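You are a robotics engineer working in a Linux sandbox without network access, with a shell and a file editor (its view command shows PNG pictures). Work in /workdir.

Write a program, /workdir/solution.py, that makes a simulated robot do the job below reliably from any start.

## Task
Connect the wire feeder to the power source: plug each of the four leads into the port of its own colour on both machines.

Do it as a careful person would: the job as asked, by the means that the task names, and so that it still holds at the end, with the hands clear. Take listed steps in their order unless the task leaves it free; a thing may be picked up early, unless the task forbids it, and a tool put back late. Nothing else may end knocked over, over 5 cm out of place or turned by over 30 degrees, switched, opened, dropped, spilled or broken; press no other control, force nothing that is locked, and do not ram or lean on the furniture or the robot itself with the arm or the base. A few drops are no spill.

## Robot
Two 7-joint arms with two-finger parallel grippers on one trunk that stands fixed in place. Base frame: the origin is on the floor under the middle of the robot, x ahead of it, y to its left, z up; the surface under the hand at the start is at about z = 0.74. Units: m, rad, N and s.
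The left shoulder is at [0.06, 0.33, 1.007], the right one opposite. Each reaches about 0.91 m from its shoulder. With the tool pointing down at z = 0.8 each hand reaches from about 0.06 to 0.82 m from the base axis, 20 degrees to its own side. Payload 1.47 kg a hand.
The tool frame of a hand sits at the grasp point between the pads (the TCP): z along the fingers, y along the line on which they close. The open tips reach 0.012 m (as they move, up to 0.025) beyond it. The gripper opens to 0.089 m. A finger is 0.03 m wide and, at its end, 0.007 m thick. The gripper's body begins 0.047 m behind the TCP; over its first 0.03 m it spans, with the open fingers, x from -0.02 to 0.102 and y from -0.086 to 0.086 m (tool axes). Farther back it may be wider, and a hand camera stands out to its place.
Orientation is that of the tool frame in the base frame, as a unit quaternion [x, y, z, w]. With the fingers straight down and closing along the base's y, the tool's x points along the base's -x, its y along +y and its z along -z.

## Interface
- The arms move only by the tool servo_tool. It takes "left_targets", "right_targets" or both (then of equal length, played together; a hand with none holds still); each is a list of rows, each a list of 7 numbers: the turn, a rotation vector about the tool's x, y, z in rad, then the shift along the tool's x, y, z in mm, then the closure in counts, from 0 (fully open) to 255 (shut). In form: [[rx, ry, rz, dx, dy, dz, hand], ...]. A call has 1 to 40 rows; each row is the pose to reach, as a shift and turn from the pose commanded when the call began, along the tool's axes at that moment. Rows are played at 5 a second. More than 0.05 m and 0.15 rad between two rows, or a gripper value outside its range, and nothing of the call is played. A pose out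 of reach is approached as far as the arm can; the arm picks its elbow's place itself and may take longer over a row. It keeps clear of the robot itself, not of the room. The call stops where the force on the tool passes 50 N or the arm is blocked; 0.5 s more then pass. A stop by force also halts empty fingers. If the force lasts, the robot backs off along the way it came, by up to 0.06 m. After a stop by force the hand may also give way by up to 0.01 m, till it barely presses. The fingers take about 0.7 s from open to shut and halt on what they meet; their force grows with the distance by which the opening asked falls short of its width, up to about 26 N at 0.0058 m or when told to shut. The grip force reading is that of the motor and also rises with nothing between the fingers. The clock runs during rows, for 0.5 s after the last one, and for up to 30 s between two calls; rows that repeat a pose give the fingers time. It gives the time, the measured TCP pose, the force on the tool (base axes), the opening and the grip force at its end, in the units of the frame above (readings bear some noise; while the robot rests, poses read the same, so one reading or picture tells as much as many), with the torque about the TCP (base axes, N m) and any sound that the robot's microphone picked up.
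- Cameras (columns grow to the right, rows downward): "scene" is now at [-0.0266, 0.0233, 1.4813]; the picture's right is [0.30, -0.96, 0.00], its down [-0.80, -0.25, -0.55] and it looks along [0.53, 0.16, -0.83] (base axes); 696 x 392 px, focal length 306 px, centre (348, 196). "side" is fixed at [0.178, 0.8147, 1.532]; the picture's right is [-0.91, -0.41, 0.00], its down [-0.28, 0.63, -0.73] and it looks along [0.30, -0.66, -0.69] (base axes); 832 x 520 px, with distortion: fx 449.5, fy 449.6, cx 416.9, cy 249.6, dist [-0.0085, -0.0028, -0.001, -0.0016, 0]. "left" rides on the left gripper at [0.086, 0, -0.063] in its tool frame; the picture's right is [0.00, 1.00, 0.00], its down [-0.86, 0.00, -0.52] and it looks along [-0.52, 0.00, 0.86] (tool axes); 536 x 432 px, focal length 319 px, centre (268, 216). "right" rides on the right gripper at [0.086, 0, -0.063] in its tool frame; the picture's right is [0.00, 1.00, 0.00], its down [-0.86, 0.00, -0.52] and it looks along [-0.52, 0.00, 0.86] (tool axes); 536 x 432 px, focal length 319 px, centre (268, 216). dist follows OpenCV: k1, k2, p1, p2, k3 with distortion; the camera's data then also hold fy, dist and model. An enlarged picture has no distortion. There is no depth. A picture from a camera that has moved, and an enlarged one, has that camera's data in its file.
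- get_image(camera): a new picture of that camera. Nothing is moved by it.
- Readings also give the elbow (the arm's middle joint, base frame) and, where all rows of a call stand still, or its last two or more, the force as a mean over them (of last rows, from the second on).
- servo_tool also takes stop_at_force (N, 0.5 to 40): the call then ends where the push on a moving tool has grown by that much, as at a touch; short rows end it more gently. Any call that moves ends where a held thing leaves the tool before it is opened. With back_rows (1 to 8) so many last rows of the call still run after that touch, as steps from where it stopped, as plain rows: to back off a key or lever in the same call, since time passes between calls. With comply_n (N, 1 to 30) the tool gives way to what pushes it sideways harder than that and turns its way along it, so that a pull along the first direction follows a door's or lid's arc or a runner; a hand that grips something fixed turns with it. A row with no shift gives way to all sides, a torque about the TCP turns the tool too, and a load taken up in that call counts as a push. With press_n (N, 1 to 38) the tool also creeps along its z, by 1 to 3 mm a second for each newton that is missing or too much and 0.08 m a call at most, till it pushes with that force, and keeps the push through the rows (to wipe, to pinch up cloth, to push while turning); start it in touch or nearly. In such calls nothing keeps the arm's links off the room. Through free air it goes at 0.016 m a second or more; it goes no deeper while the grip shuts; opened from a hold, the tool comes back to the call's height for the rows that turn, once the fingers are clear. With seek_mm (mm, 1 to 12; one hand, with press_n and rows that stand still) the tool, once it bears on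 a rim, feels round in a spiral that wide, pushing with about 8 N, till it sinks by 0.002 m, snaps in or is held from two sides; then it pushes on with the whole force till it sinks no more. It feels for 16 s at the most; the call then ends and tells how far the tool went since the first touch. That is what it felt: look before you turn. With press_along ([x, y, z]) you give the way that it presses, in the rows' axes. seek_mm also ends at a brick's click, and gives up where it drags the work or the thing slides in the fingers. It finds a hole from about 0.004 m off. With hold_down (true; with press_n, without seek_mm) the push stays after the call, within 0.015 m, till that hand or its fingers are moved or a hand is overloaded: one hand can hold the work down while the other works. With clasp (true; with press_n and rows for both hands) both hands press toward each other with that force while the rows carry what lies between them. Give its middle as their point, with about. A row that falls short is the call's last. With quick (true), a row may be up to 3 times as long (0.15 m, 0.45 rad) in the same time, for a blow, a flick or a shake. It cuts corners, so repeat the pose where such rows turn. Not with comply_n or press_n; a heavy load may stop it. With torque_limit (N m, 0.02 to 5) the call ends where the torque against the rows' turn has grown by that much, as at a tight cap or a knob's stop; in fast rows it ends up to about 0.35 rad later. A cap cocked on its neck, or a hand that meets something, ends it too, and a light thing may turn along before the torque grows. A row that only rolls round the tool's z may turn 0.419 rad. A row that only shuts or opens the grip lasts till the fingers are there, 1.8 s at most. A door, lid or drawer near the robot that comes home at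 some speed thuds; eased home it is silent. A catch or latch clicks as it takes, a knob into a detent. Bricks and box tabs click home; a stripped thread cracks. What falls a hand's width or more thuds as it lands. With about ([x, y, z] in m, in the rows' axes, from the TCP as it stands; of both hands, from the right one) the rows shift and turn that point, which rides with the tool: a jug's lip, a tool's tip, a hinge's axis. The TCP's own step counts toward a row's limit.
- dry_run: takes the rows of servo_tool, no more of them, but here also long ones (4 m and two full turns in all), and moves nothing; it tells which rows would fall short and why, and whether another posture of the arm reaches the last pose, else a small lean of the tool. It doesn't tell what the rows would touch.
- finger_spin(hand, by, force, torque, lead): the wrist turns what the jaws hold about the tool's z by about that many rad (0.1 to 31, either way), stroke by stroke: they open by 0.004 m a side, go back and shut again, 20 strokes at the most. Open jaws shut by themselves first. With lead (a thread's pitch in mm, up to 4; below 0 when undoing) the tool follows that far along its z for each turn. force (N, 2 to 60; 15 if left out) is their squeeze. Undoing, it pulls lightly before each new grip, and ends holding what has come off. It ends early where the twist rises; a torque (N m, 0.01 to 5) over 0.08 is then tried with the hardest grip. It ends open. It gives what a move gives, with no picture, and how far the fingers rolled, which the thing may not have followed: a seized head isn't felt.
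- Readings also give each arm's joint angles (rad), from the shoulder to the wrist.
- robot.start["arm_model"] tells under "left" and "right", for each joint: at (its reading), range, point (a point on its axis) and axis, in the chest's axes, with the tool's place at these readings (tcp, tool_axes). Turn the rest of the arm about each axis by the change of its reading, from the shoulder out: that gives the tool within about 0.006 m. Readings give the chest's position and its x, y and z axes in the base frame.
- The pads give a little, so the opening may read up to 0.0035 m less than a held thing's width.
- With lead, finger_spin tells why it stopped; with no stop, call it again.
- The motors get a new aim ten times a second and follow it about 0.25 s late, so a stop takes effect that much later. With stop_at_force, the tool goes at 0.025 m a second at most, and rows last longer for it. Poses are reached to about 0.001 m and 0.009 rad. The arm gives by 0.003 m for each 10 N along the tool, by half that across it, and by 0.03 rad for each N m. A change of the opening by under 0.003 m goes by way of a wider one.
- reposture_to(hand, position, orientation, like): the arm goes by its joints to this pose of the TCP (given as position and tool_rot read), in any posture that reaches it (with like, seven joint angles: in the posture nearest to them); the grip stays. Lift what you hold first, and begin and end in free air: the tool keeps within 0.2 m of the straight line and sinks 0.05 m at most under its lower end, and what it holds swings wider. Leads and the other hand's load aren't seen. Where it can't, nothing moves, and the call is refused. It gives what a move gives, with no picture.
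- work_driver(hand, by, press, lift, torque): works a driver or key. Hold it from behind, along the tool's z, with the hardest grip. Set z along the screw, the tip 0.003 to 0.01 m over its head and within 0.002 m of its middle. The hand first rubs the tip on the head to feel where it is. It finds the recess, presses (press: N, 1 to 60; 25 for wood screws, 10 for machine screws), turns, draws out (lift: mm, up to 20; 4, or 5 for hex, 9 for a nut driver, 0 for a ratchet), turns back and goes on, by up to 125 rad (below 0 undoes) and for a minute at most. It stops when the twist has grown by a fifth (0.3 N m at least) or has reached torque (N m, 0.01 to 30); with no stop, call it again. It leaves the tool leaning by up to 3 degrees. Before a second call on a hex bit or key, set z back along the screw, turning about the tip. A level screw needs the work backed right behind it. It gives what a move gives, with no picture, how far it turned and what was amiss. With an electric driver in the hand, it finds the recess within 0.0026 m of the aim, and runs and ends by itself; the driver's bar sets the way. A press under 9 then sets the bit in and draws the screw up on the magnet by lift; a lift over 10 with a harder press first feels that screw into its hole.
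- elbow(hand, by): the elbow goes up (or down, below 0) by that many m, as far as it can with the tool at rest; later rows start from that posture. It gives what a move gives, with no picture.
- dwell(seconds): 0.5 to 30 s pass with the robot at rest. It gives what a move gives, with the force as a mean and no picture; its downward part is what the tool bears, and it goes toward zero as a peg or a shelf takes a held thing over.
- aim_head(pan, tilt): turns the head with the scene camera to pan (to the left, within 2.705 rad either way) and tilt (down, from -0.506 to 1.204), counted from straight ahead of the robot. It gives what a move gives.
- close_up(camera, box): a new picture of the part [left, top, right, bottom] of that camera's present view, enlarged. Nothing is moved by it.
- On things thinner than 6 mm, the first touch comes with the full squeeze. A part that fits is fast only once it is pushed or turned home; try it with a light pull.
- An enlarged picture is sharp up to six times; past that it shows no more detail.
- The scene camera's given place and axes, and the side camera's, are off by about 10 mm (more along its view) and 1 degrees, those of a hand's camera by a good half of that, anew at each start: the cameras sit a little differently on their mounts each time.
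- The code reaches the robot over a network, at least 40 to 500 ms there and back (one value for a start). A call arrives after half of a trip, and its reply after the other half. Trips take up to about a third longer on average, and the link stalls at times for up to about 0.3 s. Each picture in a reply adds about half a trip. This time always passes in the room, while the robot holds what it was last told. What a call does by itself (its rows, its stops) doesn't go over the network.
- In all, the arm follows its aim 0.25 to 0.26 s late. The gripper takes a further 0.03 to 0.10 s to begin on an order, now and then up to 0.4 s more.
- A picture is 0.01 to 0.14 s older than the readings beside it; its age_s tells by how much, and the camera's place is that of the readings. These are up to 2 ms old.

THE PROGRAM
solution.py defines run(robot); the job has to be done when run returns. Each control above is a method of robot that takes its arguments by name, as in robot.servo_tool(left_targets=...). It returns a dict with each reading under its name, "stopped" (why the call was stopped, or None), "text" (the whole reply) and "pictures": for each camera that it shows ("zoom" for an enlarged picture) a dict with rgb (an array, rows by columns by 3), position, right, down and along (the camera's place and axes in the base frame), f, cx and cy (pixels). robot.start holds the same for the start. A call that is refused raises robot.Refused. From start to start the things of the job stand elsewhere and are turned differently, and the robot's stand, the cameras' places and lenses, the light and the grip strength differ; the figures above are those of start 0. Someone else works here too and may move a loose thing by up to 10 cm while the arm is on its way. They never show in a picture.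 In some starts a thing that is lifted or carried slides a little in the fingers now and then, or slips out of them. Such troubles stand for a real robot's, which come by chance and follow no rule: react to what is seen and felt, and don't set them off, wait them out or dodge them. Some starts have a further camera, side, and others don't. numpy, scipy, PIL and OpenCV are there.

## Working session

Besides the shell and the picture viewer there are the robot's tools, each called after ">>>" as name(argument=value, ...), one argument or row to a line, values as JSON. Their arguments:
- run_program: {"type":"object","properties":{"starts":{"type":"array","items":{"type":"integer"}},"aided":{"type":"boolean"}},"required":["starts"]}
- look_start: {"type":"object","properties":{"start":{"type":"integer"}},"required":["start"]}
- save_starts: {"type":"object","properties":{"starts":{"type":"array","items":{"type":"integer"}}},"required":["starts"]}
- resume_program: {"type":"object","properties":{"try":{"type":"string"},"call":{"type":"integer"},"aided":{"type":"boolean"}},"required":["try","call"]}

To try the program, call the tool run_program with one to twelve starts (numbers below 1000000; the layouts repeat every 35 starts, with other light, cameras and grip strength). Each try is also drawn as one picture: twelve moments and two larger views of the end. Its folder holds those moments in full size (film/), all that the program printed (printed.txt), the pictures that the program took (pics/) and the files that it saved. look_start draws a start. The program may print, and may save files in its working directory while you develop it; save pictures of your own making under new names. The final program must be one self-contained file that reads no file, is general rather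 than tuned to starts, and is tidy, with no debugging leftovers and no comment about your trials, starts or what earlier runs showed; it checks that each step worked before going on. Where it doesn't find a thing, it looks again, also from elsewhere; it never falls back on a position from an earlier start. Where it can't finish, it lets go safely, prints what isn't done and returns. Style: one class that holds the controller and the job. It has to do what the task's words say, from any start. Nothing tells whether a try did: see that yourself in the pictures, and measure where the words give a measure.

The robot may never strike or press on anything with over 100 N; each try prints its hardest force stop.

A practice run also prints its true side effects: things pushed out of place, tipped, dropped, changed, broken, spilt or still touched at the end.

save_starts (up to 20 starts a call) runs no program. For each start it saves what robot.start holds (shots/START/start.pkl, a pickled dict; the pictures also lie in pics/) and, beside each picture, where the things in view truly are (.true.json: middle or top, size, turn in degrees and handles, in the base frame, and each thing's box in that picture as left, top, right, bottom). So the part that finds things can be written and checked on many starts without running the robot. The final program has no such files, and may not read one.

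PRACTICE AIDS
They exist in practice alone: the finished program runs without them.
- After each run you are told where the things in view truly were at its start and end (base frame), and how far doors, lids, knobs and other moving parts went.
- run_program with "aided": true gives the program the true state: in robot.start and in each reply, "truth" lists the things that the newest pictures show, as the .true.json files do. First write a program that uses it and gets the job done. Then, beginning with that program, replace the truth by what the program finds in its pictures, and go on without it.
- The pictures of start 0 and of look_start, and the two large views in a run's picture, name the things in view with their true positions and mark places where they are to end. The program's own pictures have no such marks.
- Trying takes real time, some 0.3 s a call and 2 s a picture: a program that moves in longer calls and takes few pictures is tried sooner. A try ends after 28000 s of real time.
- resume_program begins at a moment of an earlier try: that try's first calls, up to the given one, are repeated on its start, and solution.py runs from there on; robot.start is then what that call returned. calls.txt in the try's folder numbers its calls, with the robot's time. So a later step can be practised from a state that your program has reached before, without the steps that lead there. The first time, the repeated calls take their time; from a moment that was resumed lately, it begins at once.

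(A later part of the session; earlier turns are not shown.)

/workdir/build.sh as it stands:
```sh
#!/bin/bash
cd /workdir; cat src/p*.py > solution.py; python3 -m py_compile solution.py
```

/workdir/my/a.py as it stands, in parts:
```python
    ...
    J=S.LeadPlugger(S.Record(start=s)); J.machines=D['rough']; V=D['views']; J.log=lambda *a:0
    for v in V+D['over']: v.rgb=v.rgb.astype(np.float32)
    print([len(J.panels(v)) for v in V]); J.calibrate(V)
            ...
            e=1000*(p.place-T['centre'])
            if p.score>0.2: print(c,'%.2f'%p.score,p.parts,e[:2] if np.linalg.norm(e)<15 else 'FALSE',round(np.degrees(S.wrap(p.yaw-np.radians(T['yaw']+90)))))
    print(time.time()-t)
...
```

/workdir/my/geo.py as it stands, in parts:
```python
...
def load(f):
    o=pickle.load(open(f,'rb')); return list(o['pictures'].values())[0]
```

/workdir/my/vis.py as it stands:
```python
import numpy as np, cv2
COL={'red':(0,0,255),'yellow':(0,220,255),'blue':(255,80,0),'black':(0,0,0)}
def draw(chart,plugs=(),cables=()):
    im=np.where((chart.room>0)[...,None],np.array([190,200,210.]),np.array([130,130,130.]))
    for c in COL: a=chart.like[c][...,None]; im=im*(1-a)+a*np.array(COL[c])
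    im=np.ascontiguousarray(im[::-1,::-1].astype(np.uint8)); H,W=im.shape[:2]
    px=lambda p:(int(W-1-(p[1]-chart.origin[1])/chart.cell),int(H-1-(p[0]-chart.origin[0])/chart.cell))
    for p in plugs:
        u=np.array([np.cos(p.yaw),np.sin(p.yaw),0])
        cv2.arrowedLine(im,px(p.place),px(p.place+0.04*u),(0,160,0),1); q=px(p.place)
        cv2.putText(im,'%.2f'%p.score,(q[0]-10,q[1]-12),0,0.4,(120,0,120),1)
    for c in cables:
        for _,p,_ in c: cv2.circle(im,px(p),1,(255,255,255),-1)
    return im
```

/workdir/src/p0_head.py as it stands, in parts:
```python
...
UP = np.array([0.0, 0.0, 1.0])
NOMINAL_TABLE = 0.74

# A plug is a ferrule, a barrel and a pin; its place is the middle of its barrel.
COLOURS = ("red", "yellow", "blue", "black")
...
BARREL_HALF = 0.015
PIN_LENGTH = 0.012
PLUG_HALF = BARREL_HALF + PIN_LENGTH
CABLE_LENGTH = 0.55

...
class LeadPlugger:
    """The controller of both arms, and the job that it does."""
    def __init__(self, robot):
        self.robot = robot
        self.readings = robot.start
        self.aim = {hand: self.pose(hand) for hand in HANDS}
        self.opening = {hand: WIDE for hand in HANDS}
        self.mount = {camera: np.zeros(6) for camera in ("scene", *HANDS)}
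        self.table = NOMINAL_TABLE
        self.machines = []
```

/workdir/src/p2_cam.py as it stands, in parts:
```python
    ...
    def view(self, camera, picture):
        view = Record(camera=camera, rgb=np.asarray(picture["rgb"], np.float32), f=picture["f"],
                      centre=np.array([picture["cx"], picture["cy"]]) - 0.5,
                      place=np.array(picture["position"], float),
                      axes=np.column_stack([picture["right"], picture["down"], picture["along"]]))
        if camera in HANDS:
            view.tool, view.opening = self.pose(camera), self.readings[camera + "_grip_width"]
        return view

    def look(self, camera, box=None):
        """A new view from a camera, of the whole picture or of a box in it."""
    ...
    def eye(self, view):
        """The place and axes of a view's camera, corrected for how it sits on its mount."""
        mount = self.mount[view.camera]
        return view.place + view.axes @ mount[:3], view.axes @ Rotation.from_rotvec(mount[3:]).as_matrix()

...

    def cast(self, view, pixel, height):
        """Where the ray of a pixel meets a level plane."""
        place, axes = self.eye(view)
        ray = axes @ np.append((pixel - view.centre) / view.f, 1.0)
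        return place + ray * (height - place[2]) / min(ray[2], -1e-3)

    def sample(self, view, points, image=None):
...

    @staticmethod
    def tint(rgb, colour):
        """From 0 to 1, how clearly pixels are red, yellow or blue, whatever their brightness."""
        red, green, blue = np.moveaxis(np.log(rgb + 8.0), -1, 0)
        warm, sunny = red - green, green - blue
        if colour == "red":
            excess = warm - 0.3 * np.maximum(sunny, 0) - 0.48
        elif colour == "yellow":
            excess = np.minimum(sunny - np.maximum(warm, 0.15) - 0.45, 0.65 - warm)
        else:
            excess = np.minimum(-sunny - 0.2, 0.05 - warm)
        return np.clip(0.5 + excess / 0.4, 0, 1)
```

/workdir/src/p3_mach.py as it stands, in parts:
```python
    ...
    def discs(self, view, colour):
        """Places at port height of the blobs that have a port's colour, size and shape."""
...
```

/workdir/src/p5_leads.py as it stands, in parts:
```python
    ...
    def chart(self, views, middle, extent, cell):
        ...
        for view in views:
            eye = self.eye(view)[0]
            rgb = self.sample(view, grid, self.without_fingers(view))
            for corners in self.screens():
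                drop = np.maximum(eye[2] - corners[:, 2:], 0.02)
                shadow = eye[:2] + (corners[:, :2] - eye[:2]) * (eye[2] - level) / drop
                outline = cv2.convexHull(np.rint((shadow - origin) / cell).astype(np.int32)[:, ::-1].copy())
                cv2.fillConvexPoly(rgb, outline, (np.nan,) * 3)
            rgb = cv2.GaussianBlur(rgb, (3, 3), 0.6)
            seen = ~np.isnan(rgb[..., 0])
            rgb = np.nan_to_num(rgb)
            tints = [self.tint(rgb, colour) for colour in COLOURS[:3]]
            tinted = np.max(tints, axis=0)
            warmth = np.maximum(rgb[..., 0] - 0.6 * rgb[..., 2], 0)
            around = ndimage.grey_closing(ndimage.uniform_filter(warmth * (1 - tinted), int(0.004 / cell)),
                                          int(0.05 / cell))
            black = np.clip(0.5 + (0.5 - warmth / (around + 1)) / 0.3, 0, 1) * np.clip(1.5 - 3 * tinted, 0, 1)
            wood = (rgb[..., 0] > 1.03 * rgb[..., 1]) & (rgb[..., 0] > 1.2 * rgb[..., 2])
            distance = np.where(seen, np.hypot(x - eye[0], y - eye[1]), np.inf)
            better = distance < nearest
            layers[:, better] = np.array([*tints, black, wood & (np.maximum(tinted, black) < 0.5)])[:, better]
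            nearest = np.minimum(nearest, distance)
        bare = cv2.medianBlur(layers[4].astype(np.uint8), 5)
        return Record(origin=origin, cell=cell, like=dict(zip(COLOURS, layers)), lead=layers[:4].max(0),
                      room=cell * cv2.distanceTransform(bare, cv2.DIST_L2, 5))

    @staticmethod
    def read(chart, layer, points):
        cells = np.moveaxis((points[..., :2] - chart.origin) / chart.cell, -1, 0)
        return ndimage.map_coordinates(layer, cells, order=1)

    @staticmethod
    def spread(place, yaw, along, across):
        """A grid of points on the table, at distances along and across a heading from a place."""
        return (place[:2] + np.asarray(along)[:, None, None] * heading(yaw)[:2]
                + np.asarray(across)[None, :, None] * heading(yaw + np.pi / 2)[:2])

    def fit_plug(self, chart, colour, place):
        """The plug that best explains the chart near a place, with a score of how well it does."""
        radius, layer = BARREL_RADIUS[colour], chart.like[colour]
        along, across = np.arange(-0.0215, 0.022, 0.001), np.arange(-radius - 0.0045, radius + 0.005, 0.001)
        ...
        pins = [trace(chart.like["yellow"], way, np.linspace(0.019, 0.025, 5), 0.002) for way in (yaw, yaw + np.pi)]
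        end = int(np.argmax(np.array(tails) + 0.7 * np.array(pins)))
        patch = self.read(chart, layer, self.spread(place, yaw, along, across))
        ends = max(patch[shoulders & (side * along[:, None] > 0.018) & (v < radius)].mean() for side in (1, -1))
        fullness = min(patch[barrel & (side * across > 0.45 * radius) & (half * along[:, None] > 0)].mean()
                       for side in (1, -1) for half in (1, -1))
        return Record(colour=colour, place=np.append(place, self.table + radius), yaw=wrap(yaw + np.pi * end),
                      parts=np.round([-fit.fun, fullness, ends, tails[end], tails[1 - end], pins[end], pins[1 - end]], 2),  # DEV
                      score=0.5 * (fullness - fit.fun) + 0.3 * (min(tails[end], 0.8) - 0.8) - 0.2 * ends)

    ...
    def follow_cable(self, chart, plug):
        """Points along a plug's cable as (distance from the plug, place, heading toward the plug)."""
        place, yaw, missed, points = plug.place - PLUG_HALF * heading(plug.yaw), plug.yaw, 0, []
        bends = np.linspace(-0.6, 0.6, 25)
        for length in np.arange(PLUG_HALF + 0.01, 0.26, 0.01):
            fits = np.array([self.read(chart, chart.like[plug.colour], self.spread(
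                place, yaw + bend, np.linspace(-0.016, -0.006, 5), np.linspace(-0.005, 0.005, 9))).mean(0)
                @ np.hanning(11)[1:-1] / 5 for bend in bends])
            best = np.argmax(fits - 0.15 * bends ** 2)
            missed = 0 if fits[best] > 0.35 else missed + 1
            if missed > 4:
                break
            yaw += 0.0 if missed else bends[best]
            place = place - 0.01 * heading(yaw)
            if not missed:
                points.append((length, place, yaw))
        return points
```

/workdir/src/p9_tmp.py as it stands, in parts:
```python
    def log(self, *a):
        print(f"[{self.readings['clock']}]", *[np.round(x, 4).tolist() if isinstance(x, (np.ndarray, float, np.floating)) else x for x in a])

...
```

View /workdir/my/t.png

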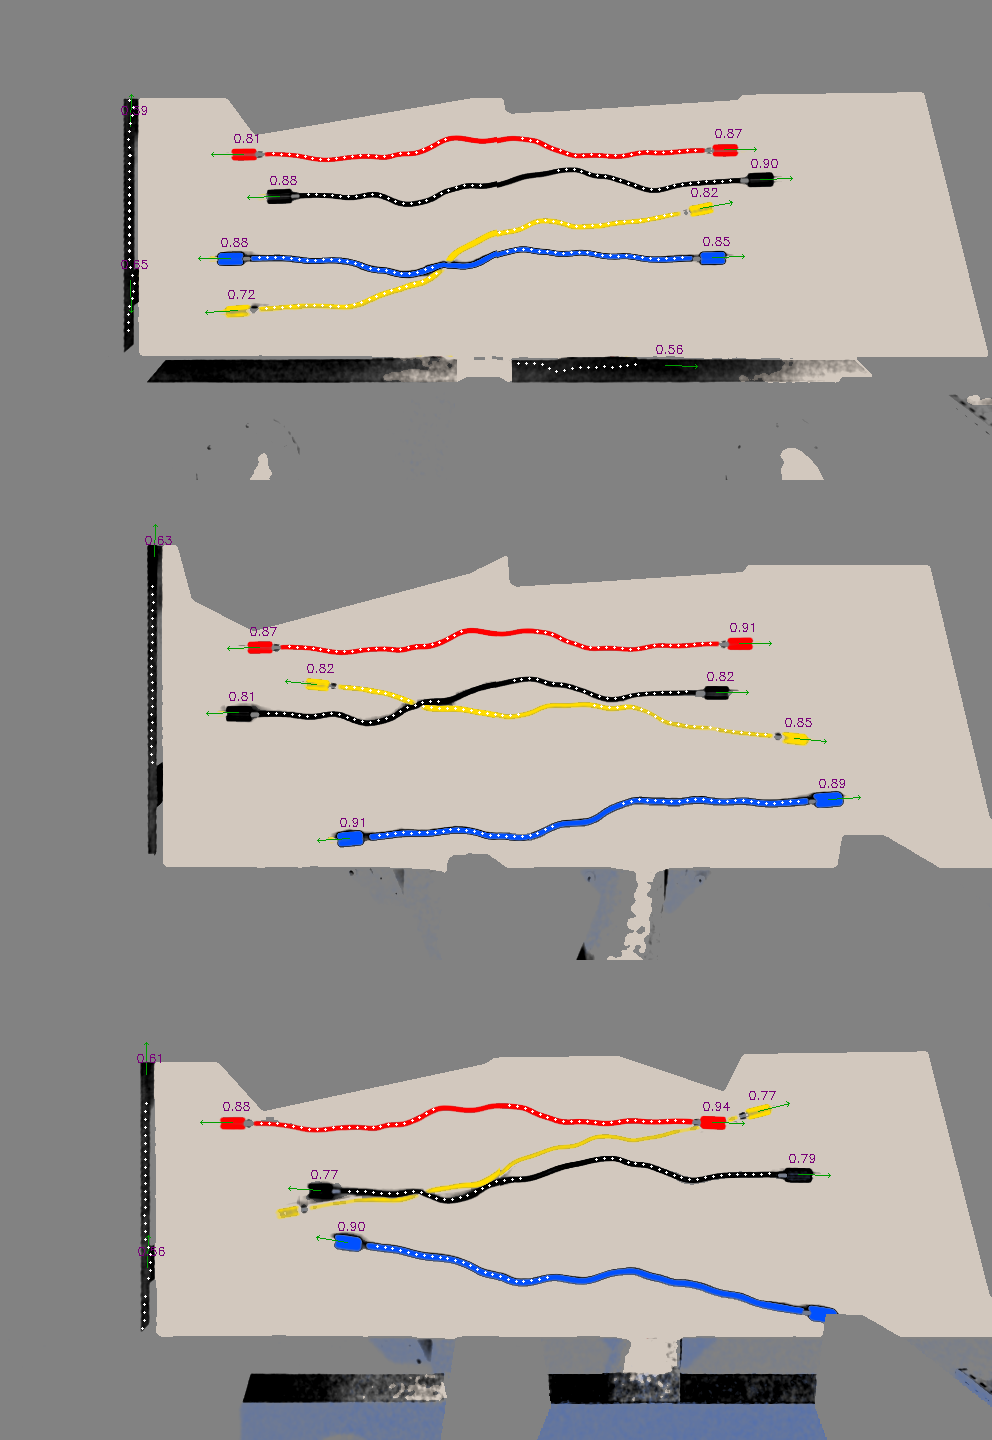

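```bash
cd /workdir; python3 - <<'E'
p='/workdir/src/p2_cam.py'; s=open(p).read()
s=s.replace('''        return view

''','''        self.balance(view)
        return view

    def balance(self, view):
        """Take the camera's colour cast out of a view, judging it by the table's top."""
        pixels = np.dstack(np.meshgrid(*(np.arange(0, size, 6) for size in view.rgb.shape[1::-1])))
        x, y, _ = np.moveaxis(self.cast(view, pixels, self.table), -1, 0)
        rgb = view.rgb[::6, ::6]
        wood = (np.abs(x - 0.47) < 0.2) & (np.abs(y) < 0.45) & self.is_wood(rgb, 2.0) & (rgb[..., 0] > 70)
        if wood.mean() > 0.1:
            gains = WOOD / np.median(rgb[wood], axis=0)
            self.gains[view.camera] = (gains / gains.mean()).astype(np.float32)
        view.rgb = view.rgb * self.gains[view.camera]

''',1)
s=s.replace('''    def cast(self, view, pixel, height):
        """Where the ray of a pixel meets a level plane."""
        place, axes = self.eye(view)
        ray = axes @ np.append((pixel - view.centre) / view.f, 1.0)
        return place + ray * (height - place[2]) / min(ray[2], -1e-3)
''','''    def cast(self, view, pixels, height):
        """Where the rays of pixels meet a level plane."""
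        place, axes = self.eye(view)
        rays = (pixels - view.centre) / view.f @ axes[:, :2].T + axes[:, 2]
        return place + rays * (height - place[2]) / np.minimum(rays[..., 2:], -1e-3)
''')
s=s.replace('''    @staticmethod
    def tint(rgb, colour):
        """From 0 to 1, how clearly pixels are red, yellow or blue, whatever their brightness."""
        red, green, blue = np.moveaxis(np.log(rgb + 8.0), -1, 0)
        warm, sunny = red - green, green - blue
''','''    @staticmethod
    def chroma(rgb):
        """The logarithms of red over green and of green over blue."""
        red, green, blue = np.moveaxis(np.log(rgb + 8.0), -1, 0)
        return red - green, green - blue

    def is_wood(self, rgb, leeway):
        (warm, sunny), (wood_warm, wood_sunny) = self.chroma(rgb), self.chroma(WOOD)
        return (np.abs(warm - wood_warm) < 0.11 * leeway) & (np.abs(sunny - wood_sunny) < 0.17 * leeway)

    def tint(self, rgb, colour):
        """From 0 to 1, how clearly pixels are red, yellow or blue, whatever their brightness."""
        warm, sunny = self.chroma(rgb)
''')
s=s.replace("sunny - np.maximum(warm, 0.15) - 0.45","sunny - np.maximum(warm, 0.15) - 0.42")
open(p,'w').write(s)
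p='/workdir/src/p0_head.py'; s=open(p).read()
s=s.replace("NOMINAL_TABLE = 0.74\n","NOMINAL_TABLE = 0.74\nWOOD = np.array([170.0, 138.0, 102.0], np.float32)\n")
s=s.replace('''        self.table = NOMINAL''','''        self.gains = {camera: np.ones(3, np.float32) for camera in self.mount}
        self.table = NOMINAL''')
s=s.replace('''PIN_LENGTH = 0.012
PLUG_HALF = BARREL_HALF + PIN_LENGTH
''','''PIN_LENGTH = 0.014
PIN_TIP = BARREL_HALF + PIN_LENGTH
FERRULE_END = BARREL_HALF + 0.01
''')
open(p,'w').write(s)
p='/workdir/src/p5_leads.py'; s=open(p).read()
s=s.replace('PLUG_HALF','FERRULE_END')
a=s.index("            rgb = cv2.GaussianBlur(rgb, (3, 3), 0.6)"); b=s.index("    @staticmethod\n    def read(")
s=s[:a]+'''            rgb = cv2.GaussianBlur(rgb, (3, 3), 0.6)
            distance = np.where(np.isnan(rgb[..., 0]), np.inf, np.linalg.norm(grid - eye, axis=-1) / view.f)
            better = distance < nearest
            layers[:, better] = self.sort_colours(np.nan_to_num(rgb), cell)[:, better]
            nearest = np.minimum(nearest, distance)
        bare = cv2.medianBlur(layers[4].astype(np.uint8), 5)
        broad = cv2.findNonZero(cv2.morphologyEx(bare, cv2.MORPH_OPEN, np.ones((int(0.025 / cell),) * 2, np.uint8)))
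        top = np.zeros_like(bare)
        if broad is not None:
            cv2.fillConvexPoly(top, cv2.convexHull(broad), 1)
        layers *= top
        return Record(origin=origin, cell=cell, like=dict(zip(COLOURS, layers)), lead=layers[:4].max(0),
                      room=cell * cv2.distanceTransform(bare * top, cv2.DIST_L2, 5))

    def sort_colours(self, rgb, cell):
        """A layer for each lead's colour and one for bare wood, from a picture of the table from above."""
        wood = self.is_wood(rgb, 1.0) & (rgb[..., 0] > 30)
        if not wood.any():
            return np.zeros((5, *wood.shape))
        typical = np.median(rgb[wood], axis=0)
        weight = (wood & (rgb[..., 0] > 0.55 * typical[0])).astype(np.float32)[..., None]
        window = (int(0.06 / cell),) * 2
        local = (cv2.blur(rgb * weight, window) + 0.02 * typical) / (cv2.blur(weight, window)[..., None] + 0.02)
        rgb = rgb * WOOD / local
        tints = [self.tint(rgb, colour) for colour in COLOURS[:3]]
        tinted = np.max(tints, axis=0)
        warmth = np.maximum(rgb[..., 0] - 0.6 * rgb[..., 2], 0.3 * rgb.max(-1)) / (WOOD[0] - 0.6 * WOOD[2])
        fringe = ndimage.maximum_filter(tints[2], int(0.004 / cell) | 1)
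        black = np.clip(0.5 + (0.48 - warmth) / 0.3, 0, 1) * np.clip(1.5 - 3 * np.maximum(tinted, 0.6 * fringe), 0, 1)
        return np.array([*tints, black, self.is_wood(rgb, 1.3) & (np.maximum(tinted, black) < 0.5)])

'''+s[b:]
s=s.replace("- 0.2 * ends)","- 0.5 * max(ends - 0.3, 0))")
open(p,'w').write(s)
E
./build.sh; sed -i 's/v.rgb=v.rgb.astype(np.float32)/v.rgb=v.rgb.astype(np.float32); J.balance(v)/; s/if p.score>0.2:/if p.score>0.36:/' my/a.py; python3 my/a.py;  python3 -c "
import cv2;i=cv2.imread('my/t.png');cv2.imwrite('my/t.png',cv2.resize(i,None,fx=.7,fy=.7,interpolation=cv2.INTER_AREA))"
```

```text
[1, 2, 1, 1, 1, 1, 0, 1, 1, 1, 1, 1]
red 0.86 [0.84 0.88 0.   1.   0.   0.11 0.  ] [-0.16  0.17] 0
red 0.87 [0.84 0.9  0.   1.   0.   0.1  0.  ] [0.5  1.71] 1
yellow 0.87 [0.86 0.88 0.   0.98 0.   0.   0.01] [0.52 2.52] 0
yellow 0.71 [0.69 0.73 0.   0.93 0.   0.32 0.  ] [0.39 0.38] 0
blue 0.86 [0.86 0.86 0.   0.89 0.   0.47 0.  ] [-0.33  0.12] 0
blue 0.81 [0.83 0.78 0.   0.97 0.   0.   0.  ] [-0.36  2.34] 0
black 0.81 [0.77 0.85 0.   0.94 0.   0.   0.  ] [0.48 1.53] 0
black 0.76 [0.67 0.84 0.01 0.93 0.   0.18 0.  ] [ 0.59 -1.26] 1
0.30570459365844727
[2, 2, 0, 0, 0, 1, 0, 0, 0, 1, 1, 0]
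red 0.93 [0.92 0.95 0.   1.   0.   0.23 0.  ] [0.25 1.57] 0
red 0.90 [0.88 0.91 0.   1.   0.   0.27 0.  ] [-0.3  -2.11] 2
yellow 0.87 [0.86 0.88 0.   0.92 0.   0.12 0.  ] [-0.38  0.02] 0
yellow 0.87 [0.85 0.9  0.   1.   0.   0.13 0.05] [ 0.14 -2.83] 1
blue 0.91 [0.86 0.96 0.08 1.   0.   0.16 0.  ] [-0.35  0.81] -2
blue 0.90 [0.86 0.95 0.   1.   0.   0.52 0.  ] [-0.16 -2.94] -1
black 0.79 [0.73 0.84 0.15 1.   0.   0.33 0.  ] [ 0.1  -1.85] 2
black 0.66 [0.65 0.66 0.   0.89 0.   0.02 0.  ] [-0.25  2.05] 0
0.2957570552825928
[2, 1, 1, 1, 1, 1, 2, 1, 1, 1, 2]
red 0.94 [0.92 0.96 0.   1.   0.   0.47 0.  ] [0.84 2.18] 1
red 0.89 [0.89 0.9  0.   1.   0.   0.28 0.  ] [ 0.24 -1.26] 1
yellow 0.92 [0.9  0.95 0.   0.85 0.   0.11 0.  ] [-0.29  1.02] 0
yellow 0.73 [0.76 0.7  0.   0.87 0.   0.07 0.  ] [-0.35 -0.97] 0
blue 0.51 [0.71 0.31 0.   1.   0.   0.   0.  ] [0.17 2.55] 4
blue 0.89 [0.88 0.9  0.   1.   0.   0.01 0.  ] [-0.28 -2.75] 0
black 0.91 [0.9  0.91 0.04 1.   0.   0.34 0.  ] [0.22 0.72] 0
black 0.77 [0.71 0.83 0.07 0.95 0.   0.38 0.  ] [-0.62 -2.73] 0
0.2965078353881836
```

View /workdir/my/t.png

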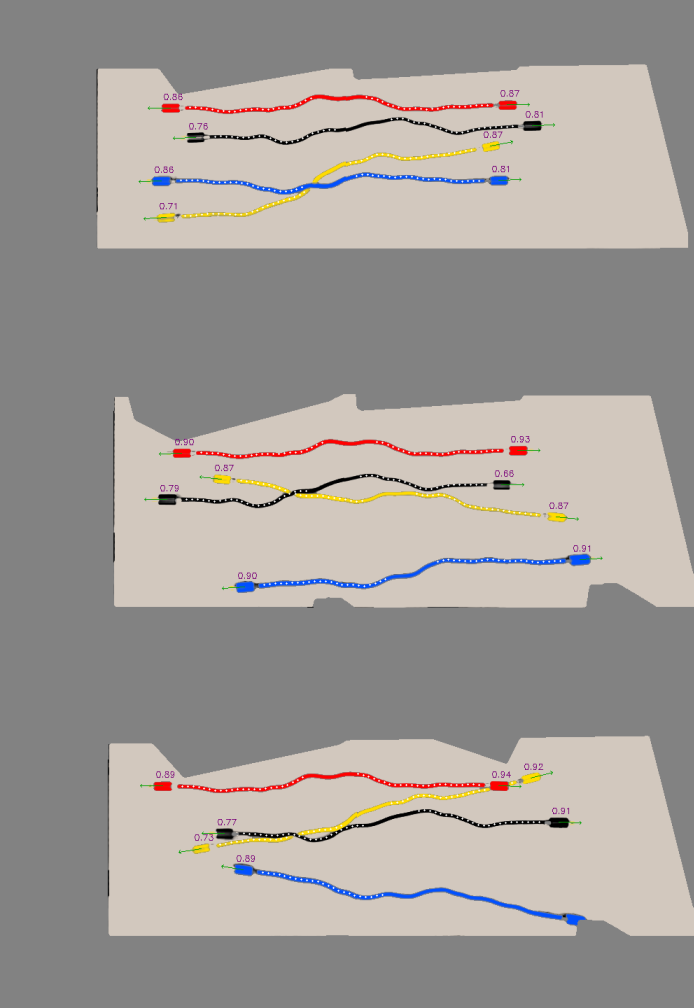

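```bash
cd /workdir; cat > my/b.py <<'E'
import sys; sys.path[:0]=['my','.']
import pickle, numpy as np, solution as S, time, cv2
np.set_printoptions(precision=3,suppress=True,linewidth=200)
i=28
s=pickle.load(open(f'shots/{i}/start.pkl','rb')); D=pickle.load(open(f'runs/006_start{i}/data.pkl','rb'))
J=S.LeadPlugger(S.Record(start=s)); V=D['views']
for k in (2,3,4,7,8):
    v=V[k]; v.rgb=v.rgb.astype(np.float32); J.balance(v)
    print(k,[np.array(J.discs(v,c))[...,:2].round(3).tolist() for c in S.COLOURS[:3]])
cv2.imwrite('my/t.png',np.hstack([V[k].rgb[:300,:,::-1] for k in (2,3,8)]))
E
python3 my/b.py
```

```text
2 [[[0.611, 0.377]], [[0.571, 0.314]], [[0.402, 0.277]]]
3 [[[0.627, 0.335]], [[0.59, 0.278]], [[0.434, 0.242]]]
4 [[[0.691, 0.233], [0.613, 0.358]], [], [[0.675, 0.292]]]
7 [[[0.632, -0.189]], [[0.719, 0.181]], []]
8 [[[0.635, -0.157]], [[0.535, -0.216]], []][ WARN:0@0.255] global loadsave.cpp:1063 imwrite_ Unsupported depth image for selected encoder is fallbacked to CV_8U.
```

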